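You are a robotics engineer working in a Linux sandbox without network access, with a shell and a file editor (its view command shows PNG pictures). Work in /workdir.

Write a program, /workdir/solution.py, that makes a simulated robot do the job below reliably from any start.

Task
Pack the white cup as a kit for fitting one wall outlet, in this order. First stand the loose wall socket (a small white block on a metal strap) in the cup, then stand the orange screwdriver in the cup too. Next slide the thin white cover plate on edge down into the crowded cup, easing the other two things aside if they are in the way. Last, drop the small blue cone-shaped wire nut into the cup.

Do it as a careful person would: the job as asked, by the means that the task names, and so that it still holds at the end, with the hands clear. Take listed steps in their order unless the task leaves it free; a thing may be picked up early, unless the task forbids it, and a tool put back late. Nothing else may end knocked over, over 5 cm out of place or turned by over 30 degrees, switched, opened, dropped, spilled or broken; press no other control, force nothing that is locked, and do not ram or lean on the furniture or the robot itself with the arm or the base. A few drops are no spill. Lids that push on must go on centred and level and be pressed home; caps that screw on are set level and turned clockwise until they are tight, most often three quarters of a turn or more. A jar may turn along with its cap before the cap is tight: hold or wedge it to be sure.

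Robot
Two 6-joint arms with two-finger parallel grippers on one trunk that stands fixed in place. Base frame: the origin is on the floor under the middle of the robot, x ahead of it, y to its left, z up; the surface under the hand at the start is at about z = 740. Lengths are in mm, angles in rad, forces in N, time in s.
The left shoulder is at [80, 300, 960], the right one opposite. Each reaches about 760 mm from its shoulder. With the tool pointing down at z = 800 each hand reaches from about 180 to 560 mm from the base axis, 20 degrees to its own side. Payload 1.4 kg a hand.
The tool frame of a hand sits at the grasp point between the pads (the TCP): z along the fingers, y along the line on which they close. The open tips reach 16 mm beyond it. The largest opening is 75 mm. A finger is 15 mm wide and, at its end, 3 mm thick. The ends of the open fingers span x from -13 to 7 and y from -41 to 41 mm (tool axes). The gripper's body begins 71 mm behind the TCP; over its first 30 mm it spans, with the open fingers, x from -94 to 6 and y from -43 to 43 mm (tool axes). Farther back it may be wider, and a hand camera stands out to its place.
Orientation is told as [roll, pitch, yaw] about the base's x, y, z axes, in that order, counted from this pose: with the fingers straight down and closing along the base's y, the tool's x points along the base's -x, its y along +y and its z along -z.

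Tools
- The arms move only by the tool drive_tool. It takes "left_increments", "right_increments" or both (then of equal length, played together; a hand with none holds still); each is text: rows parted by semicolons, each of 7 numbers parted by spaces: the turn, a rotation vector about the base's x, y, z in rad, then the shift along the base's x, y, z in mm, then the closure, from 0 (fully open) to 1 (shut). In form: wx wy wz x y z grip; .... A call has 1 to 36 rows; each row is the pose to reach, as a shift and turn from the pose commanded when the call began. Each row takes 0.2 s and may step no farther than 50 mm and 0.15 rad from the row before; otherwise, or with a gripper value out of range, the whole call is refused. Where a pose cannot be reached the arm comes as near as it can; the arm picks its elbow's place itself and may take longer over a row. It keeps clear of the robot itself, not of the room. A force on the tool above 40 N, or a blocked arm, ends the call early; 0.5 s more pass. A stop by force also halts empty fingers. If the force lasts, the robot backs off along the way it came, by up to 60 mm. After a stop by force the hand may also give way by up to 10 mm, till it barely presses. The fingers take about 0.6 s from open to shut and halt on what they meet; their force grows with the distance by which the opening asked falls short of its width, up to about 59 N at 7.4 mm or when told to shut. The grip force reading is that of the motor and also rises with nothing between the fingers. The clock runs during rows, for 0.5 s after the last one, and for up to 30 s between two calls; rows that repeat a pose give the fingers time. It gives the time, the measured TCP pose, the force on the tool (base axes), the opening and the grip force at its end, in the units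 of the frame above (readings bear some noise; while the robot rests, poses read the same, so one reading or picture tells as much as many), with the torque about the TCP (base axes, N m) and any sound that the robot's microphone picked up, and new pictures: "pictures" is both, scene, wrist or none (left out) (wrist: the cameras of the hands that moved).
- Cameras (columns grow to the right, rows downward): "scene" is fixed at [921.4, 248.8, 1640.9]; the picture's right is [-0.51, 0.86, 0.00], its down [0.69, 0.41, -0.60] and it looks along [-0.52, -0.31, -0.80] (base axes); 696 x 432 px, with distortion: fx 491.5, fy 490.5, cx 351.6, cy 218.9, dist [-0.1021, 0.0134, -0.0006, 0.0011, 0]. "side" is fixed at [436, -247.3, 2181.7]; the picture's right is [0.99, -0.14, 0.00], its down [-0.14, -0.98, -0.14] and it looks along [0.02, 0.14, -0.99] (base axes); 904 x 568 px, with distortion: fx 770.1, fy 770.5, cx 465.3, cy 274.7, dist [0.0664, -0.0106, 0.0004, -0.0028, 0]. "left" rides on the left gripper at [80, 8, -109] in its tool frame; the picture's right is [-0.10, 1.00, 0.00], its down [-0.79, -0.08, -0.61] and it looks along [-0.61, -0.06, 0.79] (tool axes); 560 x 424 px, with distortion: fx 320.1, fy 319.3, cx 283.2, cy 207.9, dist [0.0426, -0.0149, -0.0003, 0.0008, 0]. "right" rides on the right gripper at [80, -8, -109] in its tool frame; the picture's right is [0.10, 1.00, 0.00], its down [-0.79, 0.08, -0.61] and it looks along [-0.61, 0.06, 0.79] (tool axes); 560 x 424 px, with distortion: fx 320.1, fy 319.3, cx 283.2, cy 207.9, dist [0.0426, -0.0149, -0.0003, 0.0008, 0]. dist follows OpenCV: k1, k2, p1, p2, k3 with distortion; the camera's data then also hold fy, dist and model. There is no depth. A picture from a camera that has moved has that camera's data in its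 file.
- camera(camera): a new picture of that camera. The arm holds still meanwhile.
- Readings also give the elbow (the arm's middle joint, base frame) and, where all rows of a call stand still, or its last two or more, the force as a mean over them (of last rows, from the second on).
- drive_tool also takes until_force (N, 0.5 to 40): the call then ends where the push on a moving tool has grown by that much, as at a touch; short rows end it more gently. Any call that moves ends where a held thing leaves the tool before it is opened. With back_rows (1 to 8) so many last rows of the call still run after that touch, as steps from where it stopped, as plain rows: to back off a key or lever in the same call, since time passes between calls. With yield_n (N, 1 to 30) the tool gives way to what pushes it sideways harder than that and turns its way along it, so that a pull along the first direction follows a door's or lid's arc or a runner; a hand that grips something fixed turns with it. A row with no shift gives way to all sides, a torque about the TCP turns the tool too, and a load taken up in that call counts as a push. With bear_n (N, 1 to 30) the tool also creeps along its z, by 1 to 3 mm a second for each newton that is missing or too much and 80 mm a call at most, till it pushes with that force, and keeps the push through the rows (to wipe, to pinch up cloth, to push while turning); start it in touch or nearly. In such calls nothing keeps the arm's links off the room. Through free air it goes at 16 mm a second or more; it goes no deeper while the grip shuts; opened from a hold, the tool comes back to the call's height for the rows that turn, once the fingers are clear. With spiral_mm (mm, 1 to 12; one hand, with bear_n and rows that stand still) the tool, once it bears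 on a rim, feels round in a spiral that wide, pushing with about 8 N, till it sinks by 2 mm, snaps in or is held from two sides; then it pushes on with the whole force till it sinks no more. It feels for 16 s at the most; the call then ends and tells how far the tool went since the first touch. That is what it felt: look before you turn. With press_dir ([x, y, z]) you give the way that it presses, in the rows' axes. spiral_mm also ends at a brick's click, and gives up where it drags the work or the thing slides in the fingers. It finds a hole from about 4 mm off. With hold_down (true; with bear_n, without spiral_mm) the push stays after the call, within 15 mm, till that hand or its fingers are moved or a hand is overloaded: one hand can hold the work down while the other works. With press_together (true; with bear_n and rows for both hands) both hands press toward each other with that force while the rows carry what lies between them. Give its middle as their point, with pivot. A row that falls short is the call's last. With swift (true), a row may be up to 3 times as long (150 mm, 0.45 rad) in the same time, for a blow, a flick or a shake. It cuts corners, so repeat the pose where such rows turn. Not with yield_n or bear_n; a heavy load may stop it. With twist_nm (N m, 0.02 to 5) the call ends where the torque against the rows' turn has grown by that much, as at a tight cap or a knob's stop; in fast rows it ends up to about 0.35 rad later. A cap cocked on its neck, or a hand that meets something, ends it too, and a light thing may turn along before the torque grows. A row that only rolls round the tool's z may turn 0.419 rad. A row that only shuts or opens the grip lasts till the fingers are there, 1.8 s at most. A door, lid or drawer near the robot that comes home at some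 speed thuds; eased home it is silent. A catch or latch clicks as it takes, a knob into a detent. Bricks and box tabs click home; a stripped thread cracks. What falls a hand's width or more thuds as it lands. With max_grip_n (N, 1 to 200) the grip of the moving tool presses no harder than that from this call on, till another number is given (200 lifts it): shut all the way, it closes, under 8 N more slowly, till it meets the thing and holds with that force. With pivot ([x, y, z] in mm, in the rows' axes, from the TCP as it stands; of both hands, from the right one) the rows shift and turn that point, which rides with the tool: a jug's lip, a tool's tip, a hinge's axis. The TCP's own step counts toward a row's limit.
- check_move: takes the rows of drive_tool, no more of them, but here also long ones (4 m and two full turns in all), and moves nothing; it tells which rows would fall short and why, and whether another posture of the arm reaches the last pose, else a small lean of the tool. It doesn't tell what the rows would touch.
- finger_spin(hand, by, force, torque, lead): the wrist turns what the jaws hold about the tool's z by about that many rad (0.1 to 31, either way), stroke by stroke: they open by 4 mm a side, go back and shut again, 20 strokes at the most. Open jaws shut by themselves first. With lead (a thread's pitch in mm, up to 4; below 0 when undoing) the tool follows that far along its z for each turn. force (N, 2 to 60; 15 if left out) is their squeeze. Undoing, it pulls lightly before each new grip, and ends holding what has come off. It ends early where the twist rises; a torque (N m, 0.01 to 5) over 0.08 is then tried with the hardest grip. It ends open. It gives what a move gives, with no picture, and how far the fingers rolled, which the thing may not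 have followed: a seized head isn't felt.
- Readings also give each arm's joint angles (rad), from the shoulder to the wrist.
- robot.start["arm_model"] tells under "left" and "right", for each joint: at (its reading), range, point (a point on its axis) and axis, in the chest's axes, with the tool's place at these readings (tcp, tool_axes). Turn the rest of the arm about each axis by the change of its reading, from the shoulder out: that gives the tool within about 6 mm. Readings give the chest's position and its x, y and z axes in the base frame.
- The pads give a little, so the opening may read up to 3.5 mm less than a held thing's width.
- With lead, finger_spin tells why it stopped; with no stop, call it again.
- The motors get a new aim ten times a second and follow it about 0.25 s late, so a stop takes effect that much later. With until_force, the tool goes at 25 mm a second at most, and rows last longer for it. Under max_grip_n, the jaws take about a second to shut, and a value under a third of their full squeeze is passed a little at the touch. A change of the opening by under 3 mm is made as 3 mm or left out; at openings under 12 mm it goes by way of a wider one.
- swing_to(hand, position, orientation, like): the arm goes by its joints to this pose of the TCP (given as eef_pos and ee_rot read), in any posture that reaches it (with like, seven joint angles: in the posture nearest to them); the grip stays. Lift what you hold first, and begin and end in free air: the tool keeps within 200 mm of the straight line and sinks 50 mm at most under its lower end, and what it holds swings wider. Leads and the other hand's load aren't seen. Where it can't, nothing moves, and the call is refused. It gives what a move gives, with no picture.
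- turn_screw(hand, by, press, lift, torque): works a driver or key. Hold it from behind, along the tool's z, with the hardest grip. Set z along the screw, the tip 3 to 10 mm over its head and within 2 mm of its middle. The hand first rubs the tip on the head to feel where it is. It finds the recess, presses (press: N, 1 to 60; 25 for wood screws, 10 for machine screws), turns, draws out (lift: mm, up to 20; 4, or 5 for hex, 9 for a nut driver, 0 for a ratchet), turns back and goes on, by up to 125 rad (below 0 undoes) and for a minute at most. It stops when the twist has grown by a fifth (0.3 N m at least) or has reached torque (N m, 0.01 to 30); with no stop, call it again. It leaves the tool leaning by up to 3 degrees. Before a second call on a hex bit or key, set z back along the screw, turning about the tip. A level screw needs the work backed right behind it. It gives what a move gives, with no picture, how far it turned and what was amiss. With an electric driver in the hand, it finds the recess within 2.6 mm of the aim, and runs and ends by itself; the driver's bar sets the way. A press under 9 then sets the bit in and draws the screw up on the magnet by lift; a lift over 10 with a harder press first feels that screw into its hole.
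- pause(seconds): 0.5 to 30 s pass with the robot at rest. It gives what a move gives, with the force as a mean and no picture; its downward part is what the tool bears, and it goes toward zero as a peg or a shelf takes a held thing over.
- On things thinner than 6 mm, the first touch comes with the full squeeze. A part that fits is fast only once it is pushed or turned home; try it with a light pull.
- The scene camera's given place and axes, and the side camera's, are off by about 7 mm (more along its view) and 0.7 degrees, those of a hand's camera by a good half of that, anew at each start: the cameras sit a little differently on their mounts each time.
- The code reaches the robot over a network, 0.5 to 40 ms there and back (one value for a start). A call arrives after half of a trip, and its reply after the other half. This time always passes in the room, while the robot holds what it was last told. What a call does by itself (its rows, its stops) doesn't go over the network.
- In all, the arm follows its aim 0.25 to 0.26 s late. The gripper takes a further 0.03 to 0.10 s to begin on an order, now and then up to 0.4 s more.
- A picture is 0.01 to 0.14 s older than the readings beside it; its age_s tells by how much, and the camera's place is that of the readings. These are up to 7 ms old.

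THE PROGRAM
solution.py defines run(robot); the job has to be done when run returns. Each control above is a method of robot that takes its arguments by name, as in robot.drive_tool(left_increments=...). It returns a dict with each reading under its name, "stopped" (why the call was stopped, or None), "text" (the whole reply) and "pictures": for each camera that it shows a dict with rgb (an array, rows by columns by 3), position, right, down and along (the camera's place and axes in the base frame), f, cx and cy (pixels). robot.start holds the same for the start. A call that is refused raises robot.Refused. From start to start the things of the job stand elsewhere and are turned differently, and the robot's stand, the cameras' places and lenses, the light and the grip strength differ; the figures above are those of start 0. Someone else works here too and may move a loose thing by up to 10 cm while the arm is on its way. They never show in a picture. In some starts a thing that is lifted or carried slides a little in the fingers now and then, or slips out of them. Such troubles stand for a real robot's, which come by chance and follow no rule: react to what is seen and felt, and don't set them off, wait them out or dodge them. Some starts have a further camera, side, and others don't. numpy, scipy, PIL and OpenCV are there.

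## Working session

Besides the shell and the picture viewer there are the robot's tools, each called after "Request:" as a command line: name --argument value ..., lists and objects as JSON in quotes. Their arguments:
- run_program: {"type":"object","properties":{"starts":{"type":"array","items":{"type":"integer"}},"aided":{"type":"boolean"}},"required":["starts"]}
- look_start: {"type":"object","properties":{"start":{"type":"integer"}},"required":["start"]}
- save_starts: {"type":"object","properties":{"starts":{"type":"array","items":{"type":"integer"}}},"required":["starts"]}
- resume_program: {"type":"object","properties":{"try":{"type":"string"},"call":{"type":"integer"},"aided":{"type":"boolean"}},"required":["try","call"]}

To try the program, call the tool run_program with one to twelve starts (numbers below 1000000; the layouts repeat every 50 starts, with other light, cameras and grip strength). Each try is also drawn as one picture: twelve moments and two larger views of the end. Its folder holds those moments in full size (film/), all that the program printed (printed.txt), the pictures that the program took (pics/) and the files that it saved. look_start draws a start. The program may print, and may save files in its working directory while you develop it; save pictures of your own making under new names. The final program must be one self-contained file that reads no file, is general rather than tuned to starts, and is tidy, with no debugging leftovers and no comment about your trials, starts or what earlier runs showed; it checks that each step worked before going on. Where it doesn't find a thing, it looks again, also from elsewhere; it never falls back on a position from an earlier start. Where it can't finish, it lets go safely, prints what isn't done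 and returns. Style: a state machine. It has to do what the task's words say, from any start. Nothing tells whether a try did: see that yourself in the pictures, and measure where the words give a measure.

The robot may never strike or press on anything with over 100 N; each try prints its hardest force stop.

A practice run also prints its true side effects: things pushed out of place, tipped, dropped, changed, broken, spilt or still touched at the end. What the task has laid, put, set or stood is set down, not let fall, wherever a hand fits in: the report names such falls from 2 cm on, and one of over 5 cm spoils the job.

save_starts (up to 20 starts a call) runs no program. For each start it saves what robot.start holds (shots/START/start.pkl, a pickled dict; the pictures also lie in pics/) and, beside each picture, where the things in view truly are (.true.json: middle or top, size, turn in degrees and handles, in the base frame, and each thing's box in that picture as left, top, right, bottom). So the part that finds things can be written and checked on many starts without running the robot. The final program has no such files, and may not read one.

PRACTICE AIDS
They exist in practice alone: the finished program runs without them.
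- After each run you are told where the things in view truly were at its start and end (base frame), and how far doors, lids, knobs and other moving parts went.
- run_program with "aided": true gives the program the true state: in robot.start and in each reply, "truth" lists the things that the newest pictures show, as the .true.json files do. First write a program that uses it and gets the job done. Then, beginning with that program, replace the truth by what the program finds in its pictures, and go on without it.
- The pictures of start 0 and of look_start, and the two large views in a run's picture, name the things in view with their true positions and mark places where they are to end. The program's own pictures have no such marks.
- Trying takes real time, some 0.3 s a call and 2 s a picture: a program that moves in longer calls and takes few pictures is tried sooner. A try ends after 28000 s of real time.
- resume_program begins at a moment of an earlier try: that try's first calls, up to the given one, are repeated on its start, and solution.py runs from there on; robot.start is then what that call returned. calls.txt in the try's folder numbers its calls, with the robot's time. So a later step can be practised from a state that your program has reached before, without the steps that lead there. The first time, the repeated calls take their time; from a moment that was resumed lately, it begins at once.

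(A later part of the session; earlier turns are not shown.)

View /workdir/runs/061_start7441/film.png

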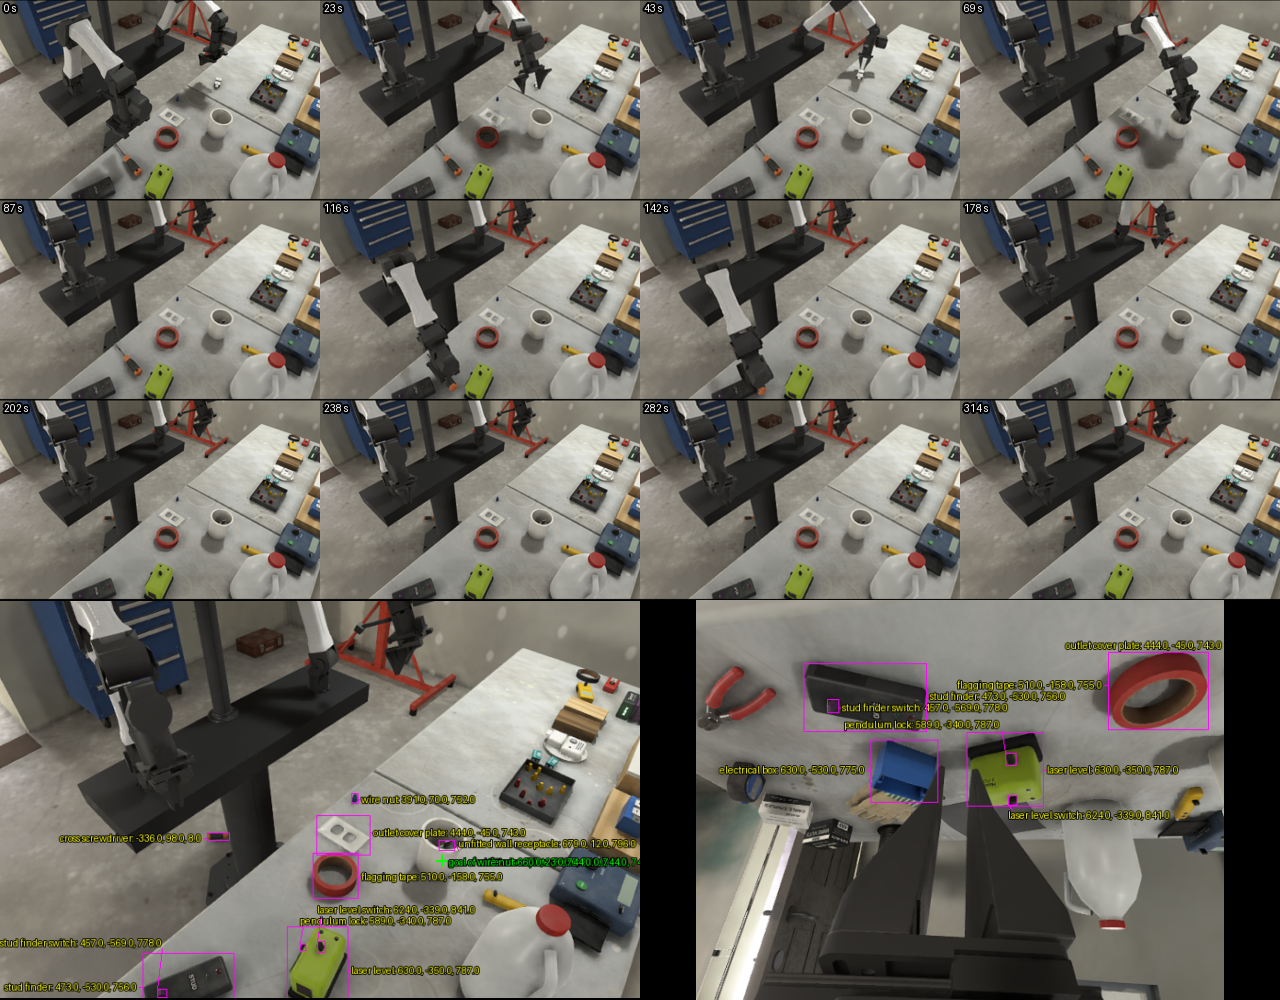

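View /workdir/runs/061_start7276/film.png

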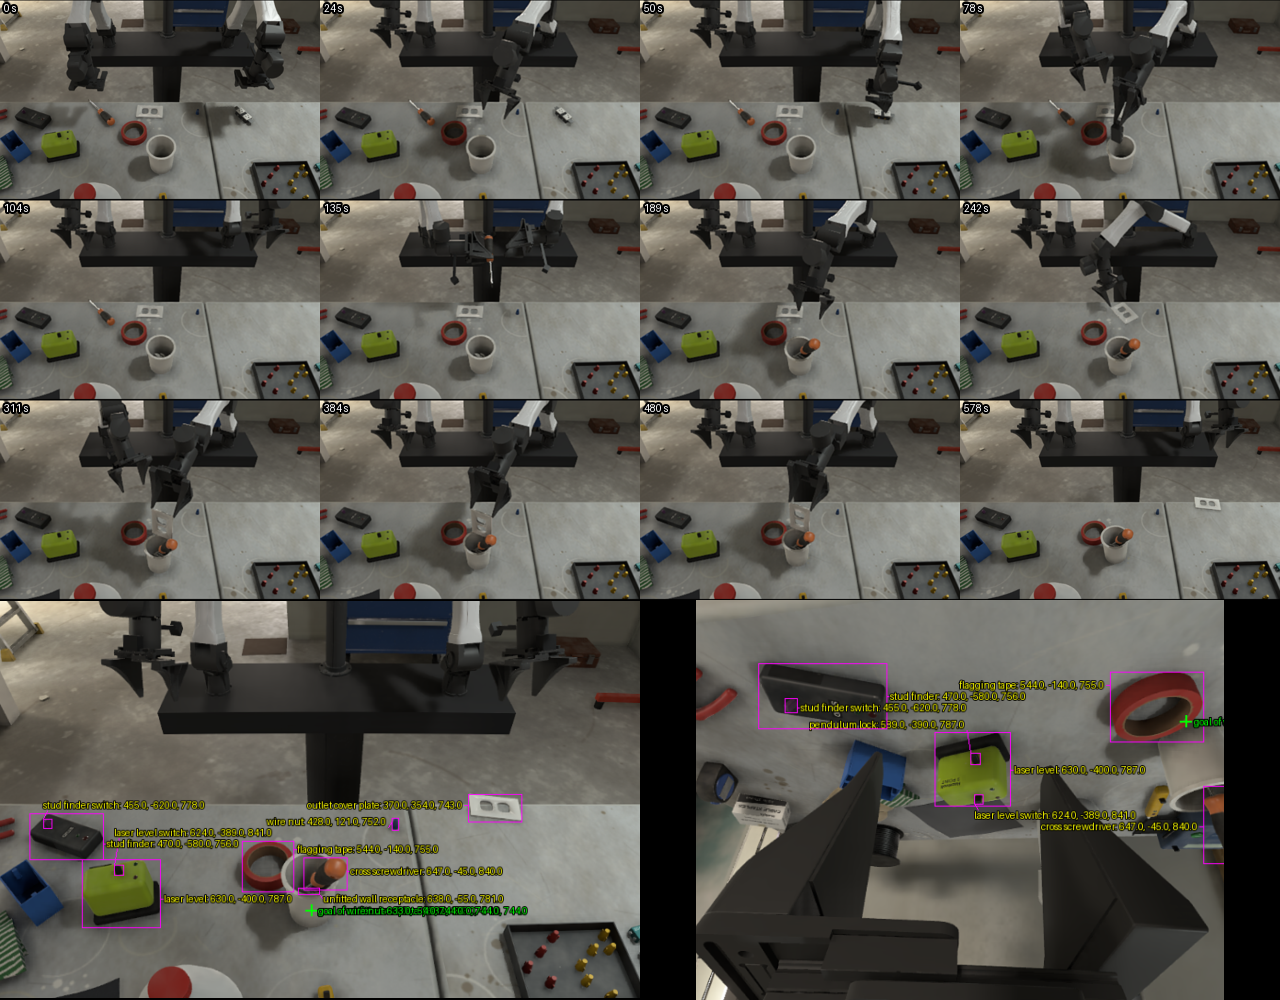

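View /workdir/runs/061_start7055/film.png

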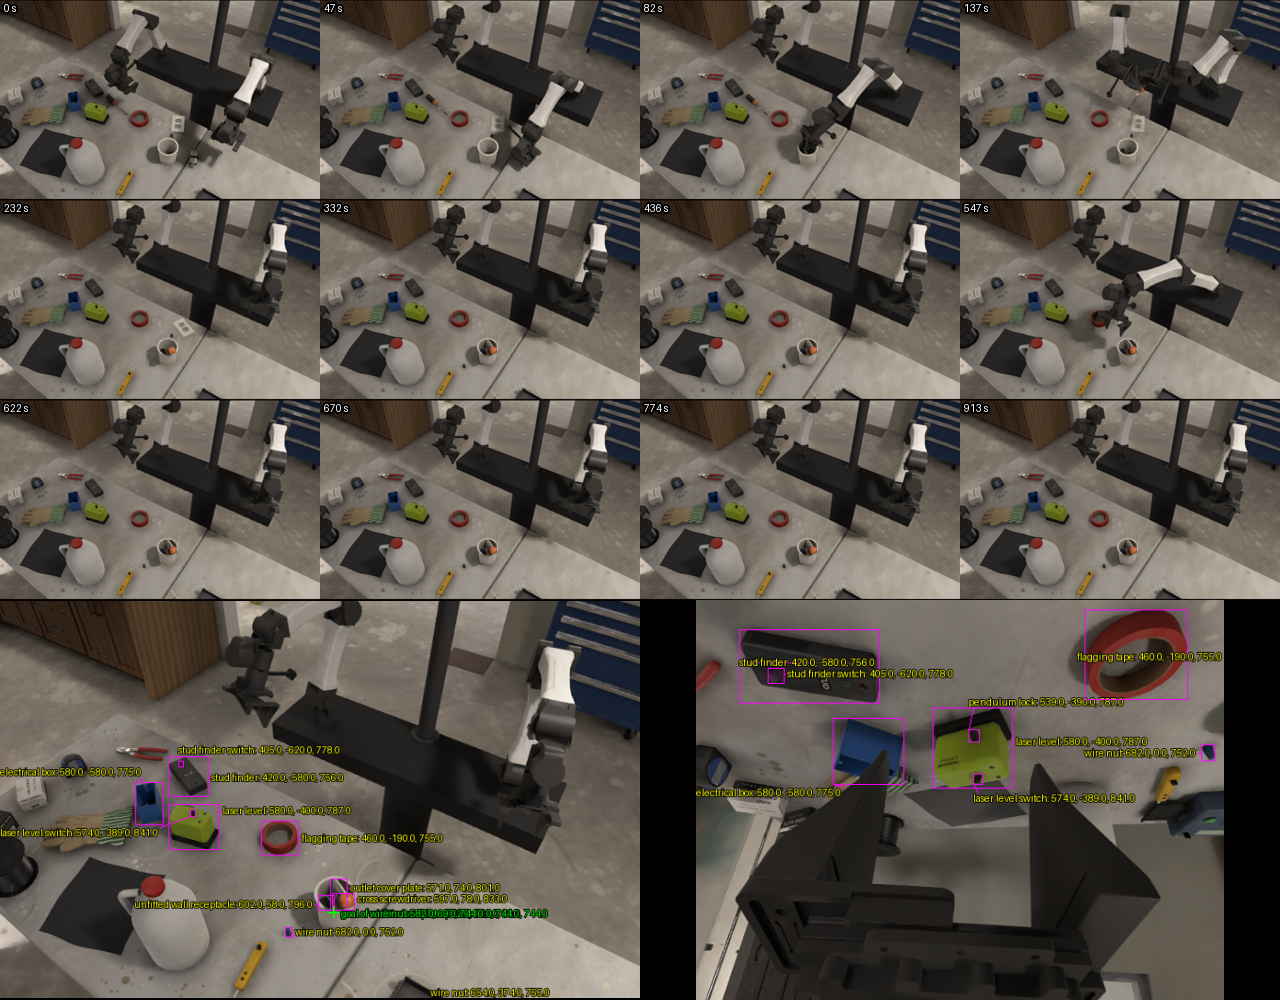

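```bash
cd /workdir; ls dev/src; wc -l dev/src/*; cat dev/src/05*.py
```

```text
01_geometry.py
02_shapes.py
03_vision.py
04_bench.py
05_hand.py
06_plan.py
07_job.py
  213 dev/src/01_geometry.py
  225 dev/src/02_shapes.py
  434 dev/src/03_vision.py
   98 dev/src/04_bench.py
  194 dev/src/05_hand.py
  307 dev/src/06_plan.py
  675 dev/src/07_job.py
 2146 total


# --------------------------------------------------------------------------------------- hands

FULL_OPENING = 75.0
FRICTION = np.array([0.14, 0.64, 0.28, 0.18, 0.13, 0.15]) * DEG    # how far a joint trails its aim
AIM_RANGE = (JOINT_RANGE[:, 0] + [0.01, 0.01, FOREARM_BEND + 0.06, 0.01, 0.01, 0.01],
             JOINT_RANGE[:, 1] - 0.01)
MAX_SAG = np.array([0.4, 0.8, 0.8, 2.2, 0.6, 0.8]) * DEG


class Load:
    """A thing in a hand, with its pose in the tool's axes and its width between the fingers."""

    def __init__(self, name, pose, width=0.0):
        self.name, self.pose, self.width = name, pose, width

    def corners(self):
        length, width, top = SHAPES[self.name].half
        if self.name == 'screwdriver':
            slices = [(-102, 14, 14), (-50, 17, 17), (5, 13, 13), (55, 3, 3), (102, 3, 3)]
        else:
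            slices = [(x * length, width, top / 2) for x in (-1, 0, 1)]
        return self.pose @ np.vstack([lattice((x,), (-y, y), (-z, z)) for x, y, z in slices])


class Hand:
    """One arm. Its methods take and give true poses, by way of the errors found so far."""

    def __init__(self, robot, side, bench):
        self.robot, self.side, self.bench = robot, side, bench
        self.take_readings(robot.start)
        self.aim = self.read            # the pose last commanded, as the readings would give it
        self.astray = False             # whether that is only a guess, after a call was cut short
        self.way = np.zeros(6)          # which way each joint last turned
        self.sag = np.zeros(6)          # how far each joint gives under the load
        self.closure = 0.0
        self.load = None
        self.trail = []                 # where its straight moves began, since it last travelled
        self.missed = []                # the goals of the moves in which it fell short
        self.picture = robot.start['pictures'][side]
        self.given_mount = self.read.inverse() @ camera_pose(self.picture)
        self.mount, self.mount_errors = self.given_mount, []
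        self.refine_mount(self.picture)

    def take_readings(self, reply):
        roll, pitch, yaw = reply[self.side + '_ee_rot']
        self.read = Pose(reply[self.side + '_eef_pos'],
                         about_z(yaw) @ about_y(pitch) @ about_x(roll) @ FINGERS_DOWN)
        self.opening = reply[self.side + '_opening']

    @property
    def pose(self):
        return self.bench.true_pose(self.side, self.read)

    @property
    def joints(self):
        return inverse(self.side, self.read)[0]

    def margin(self, pose):
        return self.bench.joints_for(self.side, pose)[1]

    def balks_at(self, pose):
        """Whether the arm has fallen short more than once on its way to about this pose."""
        twists = [pose.twist_to(goal) for goal in self.missed]
        return sum(norm(twist[:3]) < 35 and norm(twist[3:]) < 0.3 for twist in twists) > 1

    # --- seeing

    def refine_mount(self, picture):
        """Find how the camera truly sits from where it sees the open fingers."""
        view, fingers = View(picture, self.mount), finger_outline(self.opening)
        guess = Pose()
        if len(self.mount_errors) < 3:
            guess = slide(view, lambda eye: fingers, [guess], 11, 10)
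        seen = fit(view, lambda eye: fingers, guess, (6, 6, 6, 0.2, 0.2, 0.2))
        if seen.score > 0.65:
            self.mount_errors.append(self.given_mount.twist_to(seen.pose.inverse() @ self.mount))
            self.mount = self.given_mount.twisted(np.median(self.mount_errors, axis=0))

    def shade(self, camera, tool, load=True):
        """Leave out of a picture what the gripper and its load hide."""
        for hull in gripper_hulls(self.opening):
            camera.blind(tool @ hull)
        if load and self.load:
            camera.blind(tool @ self.load.corners())
        return camera

    def shoot(self):
        self.picture = self.robot.camera(camera=self.side)['pictures'][self.side]
        self.read = camera_pose(self.picture) @ self.given_mount.inverse()
        if self.opening > 50 and not self.load and len(self.mount_errors) < 7:
            self.refine_mount(self.picture)

    def view(self):
        """The last picture, placed in the room."""
        return self.shade(View(self.picture, self.pose @ self.mount), self.pose)

    def own_view(self):
        """The last picture, placed in the tool's axes."""
        return self.shade(View(self.picture, self.mount, FAINT_NEAR), Pose(), load=False)

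    # --- moving

    def drive(self, aims, **options):
        """Command these aims, in as many rows as they need."""
        rows = [self.aim]
        for aim in aims:
            rows += line(rows[-1], aim, 45.0, 0.14)
        for first in range(1, len(rows), 36):
            twists = [self.aim.twist_to(row) for row in rows[first:first + 36]]
            text = '; '.join(' '.join('%.4f' % v for v in (*t[3:], *t[:3], self.closure))
                             for t in twists)
            reply = self.robot.drive_tool(**{self.side + '_increments': text}, **options)
            self.take_readings(reply)
            fell_short = 'out of reach' in reply['text']
            self.aim = self.aim.twisted(twists[-1])
            if fell_short or reply['stopped']:
                self.aim, self.astray = self.read, True
            if self.load and (self.opening < self.load.width / 2
                              or 'left the tool' in (reply['stopped'] or '')):
                load, self.load = self.load, None
                self.bench.put(load.name, self.pose @ load.pose, 60.0)
                raise Trouble(f'the {load.name} slipped out of the {self.side} hand')
            if reply['stopped']:
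                raise Trouble(f'the {self.side} arm was stopped: {reply["stopped"]}')
            if fell_short:
                self.missed.append(self.bench.true_pose(self.side, aims[-1]))
                raise Unreachable(f'the {self.side} arm fell short of a pose')

    def swing(self, pose):
        """Go by the joints to a pose in free air, whatever was commanded before."""
        joints = self.bench.joints_for(self.side, pose)[0]
        aim = forward(self.side, joints)[0]
        axes = aim.R @ FINGERS_DOWN
        angles = [math.atan2(axes[2, 1], axes[2, 2]), -math.asin(axes[2, 0]), bearing(axes[:, 0])]
        reply = self.robot.swing_to(hand=self.side, position=aim.p.tolist(), orientation=angles,
                                    like=np.insert(joints, 2, 0).tolist())
        self.take_readings(reply)
        self.aim, self.astray = (self.read, True) if reply['stopped'] else (aim, False)

    def follow(self, poses):
        """Pass through poses, a row each, aiming past each by the joints' friction."""
        at, aims = self.joints, []
        for pose in poses:
            goal = self.bench.joints_for(self.side, pose)[0]
            turning = np.abs(goal - at) > 0.06 * DEG
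            self.way = np.where(turning, np.sign(goal - at), self.way)
            at = np.where(turning, goal, at)
            aim = np.clip(goal + self.sag + self.way * FRICTION, *AIM_RANGE)
            aims.append(forward(self.side, aim)[0])
        self.drive(aims)

    def move(self, *poses, step=15.0):
        """Go through poses in straight lines."""
        path = [self.pose]
        self.trail.append(self.pose)
        for pose in poses:
            path += line(path[-1], pose, step, step / 200)
        self.follow(path[1:])

    def settle(self, pose, tolerance=1.0, step=15.0):
        """Go to a pose in free air, and lead the aim until the soft joints have come to it."""
        self.move(pose, step=step)
        for _ in range(4):
            miss = self.pose.twist_to(pose)
            if max(norm(miss[:3]), 80 * norm(miss[3:])) <= tolerance:
                return
            self.lead(pose)

    def lead(self, pose):
        """Aim farther by what the joints have fallen short of a pose."""
        error = self.bench.joints_for(self.side, pose)[0] - self.joints
        self.sag += error * np.where(error * self.way > 0, 0.9, 0.4)
        self.sag = np.clip(self.sag, -MAX_SAG, MAX_SAG)
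        self.follow([pose])

    def relax(self):
        """Stop pressing on whatever the hand has met."""
        self.way = np.zeros(6)
        self.drive([forward(self.side, self.joints + self.sag)[0]])

    def grip(self, force):
        self.closure = 1.0
        self.drive([self.aim] * 6, max_grip_n=force)

    def loosen_grip(self):
        """Take the squeeze off, so that the load is let go without a jolt."""
        self.drive([self.aim] * 2, max_grip_n=2)

    def open(self, opening=FULL_OPENING):
        self.load, self.closure = None, 1 - opening / FULL_OPENING
        self.drive([self.aim] * 4)
        self.sag = np.zeros(6)
```

```bash
cd /workdir; cat dev/src/06_plan.py
```

```text
# ------------------------------------------------------------------------------------ planning

MIN_MARGIN = 0.04       # least distance of a joint from its limit
LOW_CLUTTER = 34.0      # how high unseen things on the table are taken to stand
LEEWAY = 3.0            # how much larger than they are the obstacles are drawn
LIFT = UP * 60
BACK = Pose([0, 0, -70])

GRIPPER_BODY = np.vstack([lattice((-94, -69, -44, -19, 6), (-43, -15, 15, 43), (-71, -101)),
                          lattice((-76, -44, -12), (-30, 30), (-130, -165)),
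                          lattice((-140, -108), (-30, 0, 30), (-135, -195)),
                          lattice((67, 93), (-21, 21), (-105, -135)),
                          lattice((10, 38), (0,), (-118,))])
FINGER = np.array([[7, 0, 16], [-4, 0, 16], [7, 3, 14], [-4, 3, 14], [7.5, 4, 0], [-13, 3, 2],
                   [8, 6, -14], [-28, 5, -15], [8, 14, -35], [-46, 8, -35], [8, 23, -56],
                   [-30, 23, -56], [-60, 23, -56], [-90, 23, -56], [-90, 0, -56], [-66, 0, -45]])


def finger_points(opening):
    return np.vstack([FINGER * [1, s, 1] + [0, s * opening / 2, 0] for s in (1, -1)])


class Block:
    """An upright obstacle whose footprint is a rectangle with a border."""

    def __init__(self, pose, length, width, border, top, sureness=1):
        self.pose, self.half, self.border, self.top = pose, np.array([length, width]), border, top
        self.sureness = sureness    # a gap to something whose place is well known counts for more

    def gap(self, points):
        local = np.abs((points - self.pose.p) @ self.pose.R[:, :2]) - self.half
        level = np.linalg.norm(np.maximum(local, 0), axis=-1) + np.minimum(local.max(-1), 0)
        return np.maximum(level - self.border, points[..., 2] - self.top).min() * self.sureness


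CHEST = Block(Pose([0, 0, 0]), 168, 420, 0, 935, sureness=3)
SHOULDERS = [Block(Pose(shoulder(side) + [20, 0, 0]), 0, 0, 55, 1010, sureness=2) for side in SIDES]


def thing_block(form, pose):
    length, width, top = SHAPES[form].half
    if length == width:
        return Block(pose, 0, 0, length, TABLE + top)
    return Block(pose, length, width, 0, TABLE + top)


def gap(blocks, points):
    return min(block.gap(points) for block in blocks)


def hand_gap(blocks, pose, opening, load=None):
    """How far a gripper and its load are from the obstacles and, near enough, from the table."""
    points = np.vstack([GRIPPER_BODY, finger_points(opening)] + ([load.corners()] if load else []))
    points = pose @ points
    return min(gap(blocks, points), points[:, 2].min() - TABLE - LOW_CLUTTER)


def joint_path(side, stops):
    """Poses along even sweeps of the joints from each stop to the next."""
    joints = [inverse(side, stop)[0] for stop in stops]
    path = []
    for a, b in zip(joints, joints[1:]):
        count = max(2, math.ceil(max(np.abs(b - a) / [0.05, 0.06, 0.08, 0.11, 0.11, 0.12])))
        path += [forward(side, a + (b - a) * k / count)[0] for k in (*range(1, count + 1), count)]
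    return path


def perch(side, point):
    """A high, half-folded pose that faces a point."""
    yaw = outward(side, point)
    return Pose(shoulder(side) + heading(yaw) * 400 + UP * 135, tool_axes(yaw, 40 * DEG))


def route(hand, goal, blocks):
    """The plainest path to a goal that keeps clear of the obstacles, or else the clearest."""
    start, side = hand.pose, hand.side

    def clearance(pose):
        return hand_gap(blocks, pose, hand.opening, hand.load)

    def raised(pose):
        back = -heading(outward(side, pose.p))
        return [[]] + [[pose + shift] for shift in (UP * 60, UP * 40 + back * 70, UP * 130,
                                                    UP * 130 + back * 90)
                       if hand.margin(pose + shift) > 0]

    ways = [first + last for first in raised(start) for last in raised(goal)]
    ways.sort(key=len)
    ways += [way[:1] + [perch(side, start.p), perch(side, goal.p)] + way[1:] for way in ways]
    wanted = min(25.0, clearance(start) - 3, clearance(goal) - 3)
    best = None
    for way in ways:
        path = joint_path(side, [start] + way + [goal])
        least = min(clearance(pose) for pose in path)
        if least >= wanted:
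            return path
        if best is None or least > best[0]:
            best = least, path
    return best[1]


def viewpoints(hand, points, blocks, distance, slopes, azimuths=None):
    """Tool poses from which a hand's camera sees these points, the best first."""
    camera = hand.shade(Camera(hand.picture, hand.mount), Pose())
    target, side, now = points.mean(0), hand.side, hand.joints
    if azimuths is None:
        azimuths = outward(side, target) + np.array([0, -25, 25, -50, 50]) * DEG
    ranked = []
    for (rank, azimuth), slope, pitch, yaw, scale in itertools.product(
            enumerate(azimuths), slopes, range(-40, 70, 10), (-28, 0, 28), (1.0, 1.15, 1.35)):
        if not 35 <= slope + pitch <= 95:
            continue
        eye = target + distance * scale * (UP * math.sin(slope * DEG)
                                           - heading(azimuth) * math.cos(slope * DEG))
        axes = tool_axes(azimuth + yaw * DEG, pitch * DEG)
        pose = Pose(eye - axes @ hand.mount.p, axes)
        local = pose.inverse() @ points
        share = camera.shows(local).mean()
        if share > 0.5:
            joints, margin = inverse(side, pose)
            if margin > 0.06:
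                off_middle = norm(camera.project(local.mean(0)) - camera.middle + [0, 70]) / 300
                ranked.append((3 * share - scale - 0.3 * off_middle - 0.25 * norm(joints - now)
                               - 0.06 * rank, pose))
    for _, pose in sorted(ranked, key=lambda item: -item[0]):
        if (hand.margin(pose) > MIN_MARGIN and not hand.balks_at(pose)
                and hand_gap(blocks, pose, hand.opening, hand.load) > 25):
            yield pose


def resting_pose(side):
    """Folded up over the table's edge, where the arm hides nothing from the fixed cameras."""
    yaw = 15 * DEG * SIDES[side]
    return Pose(shoulder(side) + heading(yaw) * 250 + UP * 85, tool_axes(yaw, 25 * DEG))


class Grip:
    """How a thing is taken from the table.

    Places are the fingertips' along its x, and tips is their height. Slants are the degrees from x
    to the fingers, and turns are those of the whole grasp about an upright pivot on x. A thing that
    has fallen over is rolled onward by so many degrees before it is let go.
    """

    def __init__(self, form, places, slants, tips, opening, width, force, slack=4.5,
                 turns=(0,), pivot=0, roll=0):
        self.form, self.opening, self.force, self.roll = form, opening, force, roll * DEG
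        self.widths = width - slack, width + slack      # what the shut fingers may read
        self.bulk = np.vstack([GRIPPER_BODY, finger_points(opening), finger_points(width)])
        self.grasps = []    # the tool's poses in the thing's axes, the best first
        for along, slant, yaw in itertools.product(places, np.array(slants) * DEG, turns):
            depth = 16 * math.sin(slant) + max(13 * math.cos(slant), -7 * math.cos(slant))
            height = TABLE + tips + depth - SHAPES[form].height
            grasp = Pose([along - 16 * math.cos(slant), 0, height],
                         about_y(slant - math.pi / 2) @ np.diag([1.0, -1.0, -1.0]))
            self.grasps.append(grasp.turned_about(heading(0) * pivot, about_z(yaw * DEG)))
        self.grasps.sort(key=lambda grasp: round(abs(grasp.R[0, 1]), 2))    # square ones first

    def holds(self, hand):
        return self.widths[0] < hand.opening < self.widths[1]

    def narrowed(self, worth):
        """This grip with just the grasps that are worth 1 or more, or else with the best one."""
        grip = copy.copy(self)
        grip.grasps = [g for g in self.grasps if worth(g) >= 1] or [max(self.grasps, key=worth)]
        return grip

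    def release(self, spot, grasp):
        """The thing's pose when it is let go on a spot."""
        if not self.roll:
            return spot
        pose = spot @ Pose(R=about_x(self.roll))
        return pose + UP * (TABLE - (pose @ grasp @ self.bulk)[:, 2].min())


NUT_SLANTS = [125, 115, 105, 95, 85, 75, 133, 65, 55]
PACKING_GRIPS = {grip.form: grip for grip in (
    Grip('socket', [-45.5], [62, 65, 58, 68, 71], tips=6, opening=45, width=17.5, force=30),
    Grip('screwdriver', [-59], [76, 72, 80, 84], tips=2.5, opening=56, width=32, force=45),
    Grip('plate', [-48], [66, 70, 62, 74], tips=0, opening=75, width=69.5, force=30),
    Grip('nut', [0], NUT_SLANTS, tips=2, opening=40, width=17, force=20, slack=11),
    Grip('nut on its side', [0], NUT_SLANTS, tips=-1, opening=40, width=17, force=20, slack=12,
         turns=range(0, 180, 15)))}
SHIFTING_GRIPS = {grip.form: grip for grip in (
    Grip('socket', [0], [90, 100, 80, 110, 70, 120, 130], tips=3, opening=60, width=33, force=35),
    Grip('socket on its side', [-24], [90, 80, 100, 70, 60],
         tips=12, opening=42, width=23, force=35, turns=(0, 180), roll=58),
    Grip('socket face down', [-24], [90, 80, 100, 70, 60],
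         tips=9, opening=50, width=34, force=35, roll=74),
    Grip('screwdriver', [-7], [90, 100, 80, 110, 120],
         tips=2.5, opening=48, width=25, force=45, turns=(0, 180), pivot=-7),
    Grip('plate', [0, 42, -42], [90, 100, 80, 110, 120], tips=0, opening=75, width=69.5, force=30),
    PACKING_GRIPS['nut'], PACKING_GRIPS['nut on its side'])}


def straddle(tool, finger, out, up):
    """A grasp rolled about one fingertip so that the other is raised, then shifted out and up."""
    across = finger * tool.R[:, 1]
    tip = tool @ [0, finger * FULL_OPENING / 2, 16]
    return tool.turned_about(tip, turn(np.cross(UP, across) * 9 * DEG)) + (across * out + UP * up)


def straddle_ease(hand, tool, finger, grip, blocks):
    pose = straddle(tool, finger, 6, 0)
    return min(hand.margin(pose) / 0.12, gap(blocks, pose @ grip.bulk) / 15)


def ways_round(form, pose):
    """The poses in which a resting thing looks the same."""
    if form == 'nut':
        return [Pose(pose.p, about_z(yaw * DEG)) for yaw in range(0, 360, 15)]
    return [pose] if SHAPES[form].repeat > math.pi else [pose, pose @ HALF_TURN]


def ease(hand, tool, grip, blocks):
    """How easily a hand gets down to a grasp: 1 with room to spare, 0 at the limit."""
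    worth = min(1.0, hand.margin(tool) / 0.14)
    if worth > 0:
        worth = min(worth, (gap(blocks, tool @ grip.bulk) + LEEWAY) / 25,
                    hand.margin(tool + LIFT) / 0.14)
    if worth > 0 and grip.form == 'plate':
        worth = min(worth, max(straddle_ease(hand, tool, finger, grip, blocks)
                               for finger in (1, -1)))
    return worth / 10 if hand.balks_at(tool) or hand.balks_at(tool + LIFT) else worth


class Pick:
    """A hand, a grip, and the tool's pose in the axes of the thing turned one way round."""

    def __init__(self, side, grip, thing, grasp, worth):
        self.side, self.grip, self.thing, self.grasp, self.worth = side, grip, thing, grasp, worth


def picks(hands, grip, pose, blocks):
    """The ways to pick a thing up, the best first."""
    found = []
    for hand, thing, (rank, grasp) in itertools.product(hands, ways_round(grip.form, pose),
                                                        enumerate(grip.grasps)):
        tool = thing @ grasp
        worth = ease(hand, tool, grip, blocks)
        if worth > 0:
            worth -= 0.15 * rank / len(grip.grasps) + 0.02 * abs(inverse(hand.side, tool)[0][5])
            found.append(Pick(hand.side, grip, thing, grasp, worth))
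    return sorted(found, key=lambda pick: -pick.worth)


def footprint(form, pose):
    length, width, _ = SHAPES[form].half
    return pose @ lattice(np.linspace(-length, length, 7), (-width, 0, width), (0,)) * [1, 1, 0]


def room(form, spot, blocks, near_edge):
    """How well a spot on the table takes a thing: 1 with room to spare, 0 at the limit."""
    points = footprint(form, spot)
    return min(gap(blocks, points) / 35, (points[:, 0].min() - near_edge + 6) / 8)


def plan_shift(hands, grip, final, pose, blocks, near_edge):
    """A pick, and a free spot to put the thing down on from which the final grip can take it."""
    form, best = final.form, (0.0, None, None)
    holds = picks(hands.values(), grip, pose, blocks)[:10]
    places = lattice(near_edge + np.arange(45, 180, 25), np.arange(-20, 460, 30),
                     (SHAPES[form].height,))
    for place in sorted(places, key=lambda place: norm(place - pose.p)):
        far = norm(place - pose.p) / 2000
        if not holds or min(1 - far, holds[0].worth) <= best[0]:
            break
        for yaw in np.arange(75, 286, 15) * DEG:
            spot = Pose(place, about_z(outward('left', place) + yaw))
            worth = min(ease(hands['left'], spot @ final.grasps[0], final, blocks),
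                        room(form, spot, blocks, near_edge)) - far
            for hold, end in itertools.product(holds if worth > best[0] else (),
                                               ways_round(form, spot)):
                end = grip.release(end, hold.grasp)
                tool = end @ hold.grasp
                both = min(worth, hold.worth, ease(hands[hold.side], tool, grip, blocks),
                           CHEST.gap(tool @ BACK @ grip.bulk) / 22)
                if both > best[0]:
                    best = both, hold, end
    return best


def plan_put_down(hand, blocks, near_edge):
    """The nearest free spot on which a hand can put its load down."""
    load, height = hand.load, SHAPES[hand.load.name].height
    places = lattice(near_edge + np.arange(45, 180, 25), np.arange(-300, 460, 30), (height,))
    for place in sorted(places, key=lambda place: norm(place - hand.pose.p)):
        for yaw, flip in itertools.product(np.arange(0, 360, 20) * DEG, (0, math.pi)):
            spot = Pose(place, about_z(yaw) @ about_x(flip))
            tool = spot @ load.pose.inverse()
            if (tool.R[2, 2] < 0 and room(load.name, spot, blocks, near_edge) > 0.7
                    and ease(hand, tool, SHIFTING_GRIPS['plate'], blocks) > 0.5):
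                return spot
    return None


def meeting(load, grasp):
    """A pose between the arms where the left hand can take a load over from the right hand."""
    def reach(thing):
        return min(inverse('right', thing @ load.pose.inverse())[1],
                   *(inverse('left', thing @ grasp @ Pose([0, 0, -back]))[1] for back in (0, 70)))

    return max((Pose([x, 0, 1010], about_z(yaw * DEG) @ about_y(tip * DEG) @ about_x(math.pi / 2))
                for x in (380, 400, 420) for tip in range(0, 181, 15) for yaw in (-15, 0, 15)),
               key=reach)
```

```bash
cd /workdir; sed -n 252,352p dev/src/07_job.py; cat dev/mk.py; cat dev/ed.py; cat dev/final.py
```

```text
        self.seek('cup')
        if self.name == ORDER[0]:
            self.facing = outward('left', self.bench.pose('cup').p)
            self.side = max((1, -1), key=self.room_for_handle)
        self.take_post()
        self.watch()
        return self.inspect if self.name in self.packed else self.locate

    def follow_cup(self):
        """Find the cup again without the left hand's camera, which its load blinds."""
        before = self.bench.pose('cup').p
        self.survey()
        for hint in self.hints['cup'][:2]:
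            unmoved = norm(hint.pose.p - before) < 30
            self.bench.put('cup', Pose(before) if unmoved else hint.pose, 4.0 if unmoved else 20.0)
            self.take_post()
            if self.watch() or unmoved:
                self.cup_is_fresh = True
                return self.carry
        self.bench.put('cup', Pose(before))
        raise Missing('the cup was not found')

    def room_for_handle(self, side):
        """How far the screwdriver's handle would be from the things that are picked up after it."""
        handle = self.cup_frame() @ (80 * heading(side * HANDLE_BEARING))
        return min([150] + [norm(self.bench.pose(name).p - handle)
                            for name in self.bench.known & {'plate', 'nut'}])

    def packing_grip(self):
        """The grip for the next thing, with the slants at which the arm can put it in the cup."""
        name, frame = self.name, self.cup_frame()

        def reach(grasp):
            return min(inverse('left', frame @ stood(name, UP * z, (lean, 0)) @ grasp)[1]
                       for z in (0, 150) for lean in LEANS[name]) / MIN_MARGIN

        if name == 'nut':
            return PACKING_GRIPS[self.bench.forms[name]]
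        return PACKING_GRIPS[name].narrowed(reach)

    def locate(self):
        self.cup_is_fresh = False
        self.seek(self.name)
        return self.choose

    def choose(self):
        """Take the thing for packing if the left hand can; else hand it over or shift it first."""
        name, form = self.name, self.bench.forms[self.name]
        grip, pose, blocks = self.packing_grip(), self.bench.pose(name), self.blocks(but=name)

        def shifted(first_grip):
            return plan_shift(self.hands, first_grip, grip, pose, blocks, self.near_edge)

        options = []
        if grip.form == form:
            options += [(pick.worth + 0.4, pick, None)
                        for pick in picks([self.left], grip, pose, blocks)[:1]]
        if name == 'screwdriver':
            options += [(pick.worth + 0.3, pick, None)
                        for pick in picks([self.right], SHIFTING_GRIPS[form], pose, blocks)[:1]]
        if not any(worth > 0.95 for worth, _, _ in options):
            options.append(shifted(SHIFTING_GRIPS[form]))
        if grip.form == form and not any(worth > 0.3 for worth, _, _ in options):
            options.append(shifted(PACKING_GRIPS[form]))
        worth, self.pick, self.spot = max(options, key=lambda option: option[0])
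        self.trace('choose', worth)
        if not self.pick:
            raise Trouble(f'no hand can get at the {name}')
        return self.approach

    def thing(self):
        """The thing's pose as last seen, turned the way round that the pick has it."""
        return min(ways_round(self.pick.grip.form, self.bench.pose(self.name)),
                   key=lambda pose: norm(self.pick.thing.twist_to(pose)[3:]))

    def as_planned(self, shift, angle):
        """Whether the thing, as last seen, lies within so much of how the pick has it."""
        moved = self.pick.thing.twist_to(self.thing())
        return (self.bench.forms[self.name] == self.pick.grip.form
                and norm(moved[:3]) < shift and norm(moved[3:]) < angle)

    def sighted(self, seen):
        """Have a thing sought that is not seen, unless a search has just found it in this place."""
        if not seen:
            before, self.lost_at = self.lost_at, self.bench.pose(self.name).p
            if norm(self.lost_at - before) > 12:
                raise Trouble(f'the {self.name} is not seen where it was')
        return seen

    def approach(self):
        """Bring the open fingers over the thing, making sure that it is still there."""
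        hand = self.alone(self.hands[self.pick.side])
        hand.closure = 1 - self.pick.grip.opening / FULL_OPENING
        self.travel(hand, self.thing() @ self.pick.grasp + LIFT)
        if not self.pick.grip.roll:
            self.sighted(self.look(hand, self.name))
        return self.grasp if self.as_planned(12, 8 * DEG) else self.choose

    def line_up(self, hand, height):
        """Hover over the grasp, and give the thing's pose as the hand's camera sees it from there.

"""mk.py [RUN CALL STATE] [extra files]: practice build, optionally resuming from a snapshot"""
import sys,pickle,base64;sys.path.insert(0,'/workdir/dev')
import build
a=sys.argv[1:];snap=''
if a and not a[0].endswith('.py'):
    S=pickle.load(open('/workdir/runs/%s/snaps.pkl'%a[0],'rb'));k=(int(a[1]),a[2]);a=a[3:]
    snap='\nSNAP=(%d,%r)\n'%(k[0],base64.b64encode(S[k]).decode())
build.build(''.join(open(f).read() for f in ['/workdir/dev/x_common.py','/workdir/dev/x3.py']+a)+snap)
build.build('','/workdir/dev/sol.py')
def sub(f,a,b,n=1):
    s=open('/workdir/dev/src/'+f).read();assert s.count(a)>=1,(f,a);assert n==0 or s.count(a)==n,(f,a,s.count(a));open('/workdir/dev/src/'+f,'w').write(s.replace(a,b))
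def between(f,a,b,new):
    s=open('/workdir/dev/src/'+f).read();i=s.index(a);j=s.index(b,i) if b else len(s);open('/workdir/dev/src/'+f,'w').write(s[:i]+new+s[j:])
G,S,V,B,H,P,J='01_geometry.py 02_shapes.py 03_vision.py 04_bench.py 05_hand.py 06_plan.py 07_job.py'.split()
"""final build: the sources without their trace hooks"""
import sys,re,ast,collections;sys.path.insert(0,'/workdir/dev')
import build
s=build.source().replace("    def trace(self, *args):\n        pass\n\n","")
s=re.sub(r"(?m)^ +self\.trace\(.*\n","",s)
assert 'trace' not in s
t=ast.parse(s);open(sys.argv[1] if sys.argv[1:] else '/workdir/solution.py','w').write(s)
print(len(s.split('\n')),'lines; long:',[i+1 for i,l in enumerate(s.split('\n')) if len(l)>100])
words=collections.Counter(re.findall(r'\w+',s));names=set()
for n in ast.walk(t):
    if isinstance(n,(ast.FunctionDef,ast.ClassDef)): names.add(n.name)
    if isinstance(n,ast.Name) and isinstance(n.ctx,ast.Store): names.add(n.id)
    if isinstance(n,ast.Attribute) and isinstance(n.ctx,ast.Store): names.add(n.attr)
print('named once:',[n for n in names if words[n]==1])
for f in ast.walk(t):
    if isinstance(f,ast.FunctionDef):
        st={n.id for n in ast.walk(f) if isinstance(n,ast.Name) and isinstance(n.ctx,ast.Store)}|{a.arg for a in f.args.args}
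        ld={n.id for n in ast.walk(f) if isinstance(n,ast.Name) and isinstance(n.ctx,ast.Load)}
        u=st-ld-{'_','self'}
        if u: print(f.name,'unused',u)
```

```bash
cd /workdir; cat dev/x_common.py dev/x3.py dev/build.py; sed -n 1,60p dev/slips.py; cat dev/seq.py; cat dev/mont.py
```

```text
import re

# ===== practice only =====
import pickle, os
np.set_printoptions(precision=1, suppress=True, linewidth=200)
TN={'wash cup':'cup','brush cup':'cup','unfitted wall receptacle':'socket','cross screwdriver':'screwdriver','outlet cover plate':'plate','wire nut':'nut'}
import io
class PK(pickle.Pickler):
    def persistent_id(s,o): return o.__name__ if isinstance(o,type) and globals().get(o.__name__) is o else None
class UP_(pickle.Unpickler):
    def persistent_load(s,n): return globals()[n]
def dumps(o): f=io.BytesIO();PK(f).dump(o);return f.getvalue()
def loads(b):
    o=UP_(io.BytesIO(b)).load();J=o[1];[h.setdefault('missed',[]) for h in o[2].values()];J.setdefault('misses',0);J.setdefault('lost_at',np.zeros(3))
    if not hasattr(J['bench'],'forms'): J['bench'].forms={n:n for n in FORMS};J['hints']={}
    if J['pick'] and not hasattr(J['pick'].grip,'form'): J['pick'].grip.form=J['pick'].grip.name;J['pick'].grip.roll=0
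    return o
class Spy:
    def __init__(s,robot):
        s.rb=robot;s.start=robot.start;s.Refused=robot.Refused;s.log=[('start',{},robot.start)];s.T={};s.raw={};s.note(robot.start);s.last=robot.start
    def note(s,r):
        for t in r.get('truth') or []:
            if t['name'] not in TN: continue
            c=t.get('centre',t.get('top'));n=TN[t['name']]
            if n=='nut' and 753.5<c[2]<757 and c[0]>590 and c[1]>240 and t.get('tilt',0)<2: continue
            s.raw[n]=t;s.T[n]=Pose([c[0],c[1],RIM if n=='cup' else c[2]],about_z((t['yaw']+(90 if n in('plate','socket') else 0))*DEG))
    def __getattr__(s,k):
        def f(**kw):
            r=getattr(s.rb,k)(**kw);s.log.append((k,kw,r));s.note(r)
            if 'clock' in r: s.last=r
            if r.get('stopped'): print('   STOP',len(s.log)-1,r['stopped'])
            return r
        return f
    def tell(s,tag,*names):
        s.camera(camera='side' if 'side' in s.start['pictures'] else 'scene')
        if not s.raw: return
        for n in names:
            t=s.raw[n];c=np.array(t.get('centre',t.get('top')))
            print('   T',tag,n,c if n=='cup' else c-np.r_[s.T['cup'].p[:2],0],'yaw',t['yaw'],'tilt',t.get('tilt'),t.get('foot_top_z'))
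    snaps={}
    def snap(s,job,k):
        H={n:{a:b for a,b in h.__dict__.items() if a not in('robot','picture')} for n,h in job.hands.items()}
        J={a:b for a,b in job.__dict__.items() if a not in('robot','hands','left','right') and not callable(b)}
        o=job.bench.__dict__.pop('observe',None)
        s.snaps[len(s.log)-1+s.base,k]=dumps((k,J,H,s.T,s.raw,{n:{a:(b.shape if a=='rgb' else b) for a,b in h.picture.items()} for n,h in job.hands.items()},list(s.start['pictures'])))
        if o: job.bench.observe=o
    base=0
    def save(s): pickle.dump(s.log,open('log.pkl','wb'));pickle.dump(s.snaps,open('snaps.pkl','wb'))

SNAP=None
def restore(cls,spy):
    import base64
    spy.base,data=SNAP;k,J,H,spy.T,spy.raw,P,cams=loads(base64.b64decode(data))
    job=cls.__new__(cls);job.__dict__.update(J);job.robot=spy;job.hands={};spy.start=dict(spy.start,pictures=dict.fromkeys(cams))
    for n,d in H.items():
        h=job.hands[n]=Hand.__new__(Hand);h.__dict__.update(d);h.robot=spy;h.picture=dict(P[n],rgb=np.zeros(P[n]['rgb'],np.uint8))
    job.left,job.right=job.hands['left'],job.hands['right'];job.first=k
    return job

STATES='begin follow_cup find_cup locate choose approach grasp shift hand_over carry align stand_socket stand_screwdriver slide_plate ease_aside drop_nut inspect recover finish survey'.split()
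LOGF=open('trace.txt','w');say=print
def print(*a):
    say(*a,file=LOGF,flush=True)
    if str(a[0]).startswith(('Setback','Not in','The cup','   STOP')): say(*a)
class TJob(Job):
    def run(s):
        spy=s.robot
        for k in [k for k in dir(Job) if k in STATES]:
            def w(f=getattr(s,k),k=k):
                print('%3d %5.0fs %s %s'%(len(spy.log)-1+spy.base,spy.last.get('clock',0),k,s.todo[0] if s.todo else ''));spy.snap(s,k);return f()
            setattr(s,k,w)
        o=s.bench.observe
        def obs(name,seen,side,read):
            pre=seen.pose.p-s.bench.pose(name).p;ok=o(name,seen,side,read)
            print('      #%d see %s %.2f/%.2f'%(len(spy.log)-1,seen.form,seen.score,seen.share),'' if ok else 'REJECTED','pre',pre,'err',(s.bench.pose(name).p-spy.T[name].p)[:2] if name in spy.T else '');return ok
        s.bench.observe=obs
        if hasattr(s,'first'): s.begin=getattr(s,s.__dict__.pop('first'))
        Job.run(s)
    def sight(s,hand,name,radius,*a):
        ok=Job.sight(s,hand,name,radius,*a)
        if not ok:
            view=a[0](hand.view()) if a else hand.view()
            e=s.bench.pose(name);print('      #%d MISS'%(len(s.robot.log)-1),name,radius,['%.2f %s'%(x.score,x.form) for x in s.sightings(view,name,np.array([e.p[:2]-radius,e.p[:2]+radius]),e)[:2]])
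        return ok
    def incup(s,*names):
        spy=s.robot
        if not spy.raw: return ''
        c=spy.raw['cup'];C=Pose([*spy.T['cup'].p[:2],FLOOR],about_z(s.facing));out='cup err %s %s'%((s.cup_frame().inverse()@C.p*-1)[:2],'z%d'%c['top'][2] if c.get('top',[0,0,744])[2]>744 else '')
        for n in names:
            t=spy.raw[n];c=C.inverse()@np.array(t.get('centre',t.get('top')));out+=' | %s %s t%s'%(n[:3],c.round().astype(int),t.get('tilt'))
            if n=='screwdriver' and t.get('handles'): d=C.inverse()@np.array(t['handles'][0]);out+=' h%s b%.0f'%(d.round().astype(int),math.degrees(bearing(d-c)))
        return out
    def inhand(s,h,name,P):
        t=s.robot.raw.get(name);o='est c %s slant %.1f'%(P.p,math.degrees(math.atan2(P.R[0,0],P.R[2,0])))
        if t:
            c=h.pose.inverse()@np.array(t.get('centre',t.get('top')));o+=' TRUE c %s'%c
            if name=='screwdriver' and t.get('handles'): d=c-h.pose.inverse()@np.array(t['handles'][0]);o+=' slant %.1f'%math.degrees(math.atan2(d[0],d[2]))
            else: o+=' tilt %s est %.0f'%(t.get('tilt'),math.degrees(math.acos((h.pose@P).R[2,2])))
        return o
    def trace(s,tag,*a):
        spy=s.robot;n='      #%d '%(len(spy.log)-1)+tag
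        if tag=='load':
            t=a[0].load.pose.twist_to(a[1].pose);print(n,'%.2f/%.2f still %.2f'%(a[1].score,a[1].share,a[2].score),t[:3],np.degrees(t[3:]),s.inhand(a[0],a[0].load.name,a[1].pose))
        elif tag=='meet':
            t=a[2].twist_to(a[1].pose);print(n,'%.2f/%.2f'%(a[1].score,a[1].share),t[:3],np.degrees(t[3:]),s.inhand(a[0],'screwdriver',a[1].pose))
        elif tag=='watch':
            t=(a[2]@a[0].load.pose).twist_to(a[1].pose);C=a[1].pose
            print(n,'%.2f/%.2f'%(a[1].score,a[1].share),t[:3],np.degrees(t[3:]),'mid',C.p,'lean %.1f'%math.degrees(-C.R[0,0]),s.incup(a[0].load.name))
        elif tag=='choose': print(n,'%.2f'%a[0],s.pick and (s.pick.side,s.pick.grasp.p.round(),round(math.degrees(math.acos(s.pick.grasp.R[0,2])))),s.spot and s.spot.p)
        elif tag in('at grasp','shifted'): print(n,'off',a[1].R.T@(a[0].pose.p-a[1].p),'z %.1f'%(a[0].pose.p-a[1].p)[2],spy.last[a[0].side+'_ft_force'])
        elif tag=='gripped': print(n,a[0].opening,spy.last[a[0].side+'_finger_force'])
        elif tag=='inspect': print(n,a[1] and '%.2f/%.2f mid %s lean %s'%(a[1].score,a[1].share,a[1].pose.p.round(),np.degrees(-a[1].pose.R[:2,0]).round()),s.incup(*[m for m in ORDER if m not in s.todo[1:]][::-1]))
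        elif tag=='note': print(n,*a)
        else:
            h=a[0];L=h.load;C=s.cup_frame().inverse()@h.pose@L.pose
            print(n,'foot',(C@FOOT[L.name]).round().astype(int),'mid',C.p.round().astype(int),s.incup(*[m for m in ORDER if m not in s.todo[1:]][::-1]))
def run(robot):
    spy=Spy(robot)
    try: (restore(TJob,spy) if SNAP else TJob(spy)).run()
    except Exception:
        import traceback;print(traceback.format_exc());raise
    finally: spy.save()
import glob,sys
def source(): return ''.join(open(f).read() for f in sorted(glob.glob('/workdir/dev/src/*.py')))
def build(extra='',out='/workdir/solution.py'): open(out,'w').write(source()+extra)
if __name__=='__main__':
    build(''.join(open(f).read() for f in sys.argv[1:]))
    build('','/workdir/dev/sol.py')
exec(open('/workdir/dev/rl.py').read())
import glob
for f in sorted(glob.glob('/workdir/runs/0*/trace.txt')):
    if 'left the tool' not in open(f).read() and 'slipped' not in open(f).read(): continue
    run=f.split('/')[-2]
    try: R=Run(run)
    except Exception: continue
    for i,(k,kw,r) in enumerate(R.L):
        if 'left the tool' in (r.get('stopped') or ''):
            side='left' if 'left_increments' in kw else 'right';st=[k for k in R.S if k[0]<i][-1];name=loads(R.S[st])[1]['todo'][0]
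            g=max(j for j in range(i) if R.L[j][0]=='drive_tool' and R.L[j][1].get('max_grip_n',0)>5)
            after=[j for j in range(i+1,len(R.L)) if R.L[j][0]=='camera'][:1]
            t0=R.truth(g,name);t1=R.truth(after[0],name) if after else t0
            print(run,i,st[1],name,side,r['stopped'][:18],'of',len(kw[side+'_increments'].split(';')),'dt %.1f'%(r['clock']-R.L[g][2]['clock']),'moved',(np.array(r[side+'_eef_pos'])-R.L[g][2][side+'_eef_pos']).round(),'land',np.array(t1['centre'])-t0['centre'],'tilt',t1['tilt'])
"""seq.py RUN a b names: truth per call, in the cup's frame (or base with -b)"""
exec(open('/workdir/dev/rl.py').read())
run,a,b=sys.argv[1],int(sys.argv[2]),int(sys.argv[3]);names=[n for n in sys.argv[4:] if n!='-b'];base='-b' in sys.argv
R=Run(run);off=min(k[0] for k in R.S);f=R.state(a+off)[1]['facing']
for i in range(a,b+1):
    k,kw,r=R.L[i];T={}
    for t in r.get('truth') or []:
        c=t.get('centre',t.get('top'))
        if not(TN.get(t['name'])=='nut' and 753.5<c[2]<757 and c[0]>590 and c[1]>240): T[TN.get(t['name'])]=t
    c=R.truth(i,'cup');cp=c.get('top',c.get('centre'));C=Pose() if base else Pose([*cp[:2],FLOOR],about_z(f)).inverse();o='%d %.1fs %s cup %s'%(i,r['clock'] if 'clock' in r else 0,k[:3]+('L' if 'left_increments' in kw else ''),np.array(cp).astype(int))
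    if k=='drive_tool':
        s='left' if 'left_increments' in kw else 'right';o+=' op %.0f tcp %s f %s'%(r[s+'_opening'],(C@r[s+'_eef_pos']).round().astype(int),np.round(r[s+'_ft_force']).astype(int))
        if 'heard' in r['text']: o+=' '+re.search('heard[^\n]*',r['text']).group()
    for n in names:
        if n in T: o+=' | %s %s y%d t%s'%(n[:3],(C@T[n]['centre']).round().astype(int),T[n]['yaw'],T[n].get('tilt'))+(' h%s'%(C@T[n]['handles'][0]).round().astype(int) if T[n].get('handles') and n=='screwdriver' else '')
    print(o)
import sys,cv2,numpy as np
def mont(files,cols,out,scale=1.0,labels=None):
    ims=[cv2.imread(f) if isinstance(f,str) else f for f in files]
    h=max(i.shape[0] for i in ims);w=max(i.shape[1] for i in ims)
    rows=(len(ims)+cols-1)//cols
    M=np.zeros((rows*h,cols*w,3),np.uint8)
    for k,i in enumerate(ims):
        r,c=divmod(k,cols);M[r*h:r*h+i.shape[0],c*w:c*w+i.shape[1]]=i
        if labels is not None: cv2.putText(M,str(labels[k]),(c*w+5,r*h+22),0,0.7,(0,255,255),2)
    if scale!=1: M=cv2.resize(M,None,fx=scale,fy=scale,interpolation=cv2.INTER_AREA if scale<1 else cv2.INTER_CUBIC)
    cv2.imwrite(out,M)
if __name__=='__main__':
    fs=sys.argv[4:]
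    mont(fs,int(sys.argv[1]),sys.argv[3],float(sys.argv[2]),[f.split('/')[-1][:-4] for f in fs])
```

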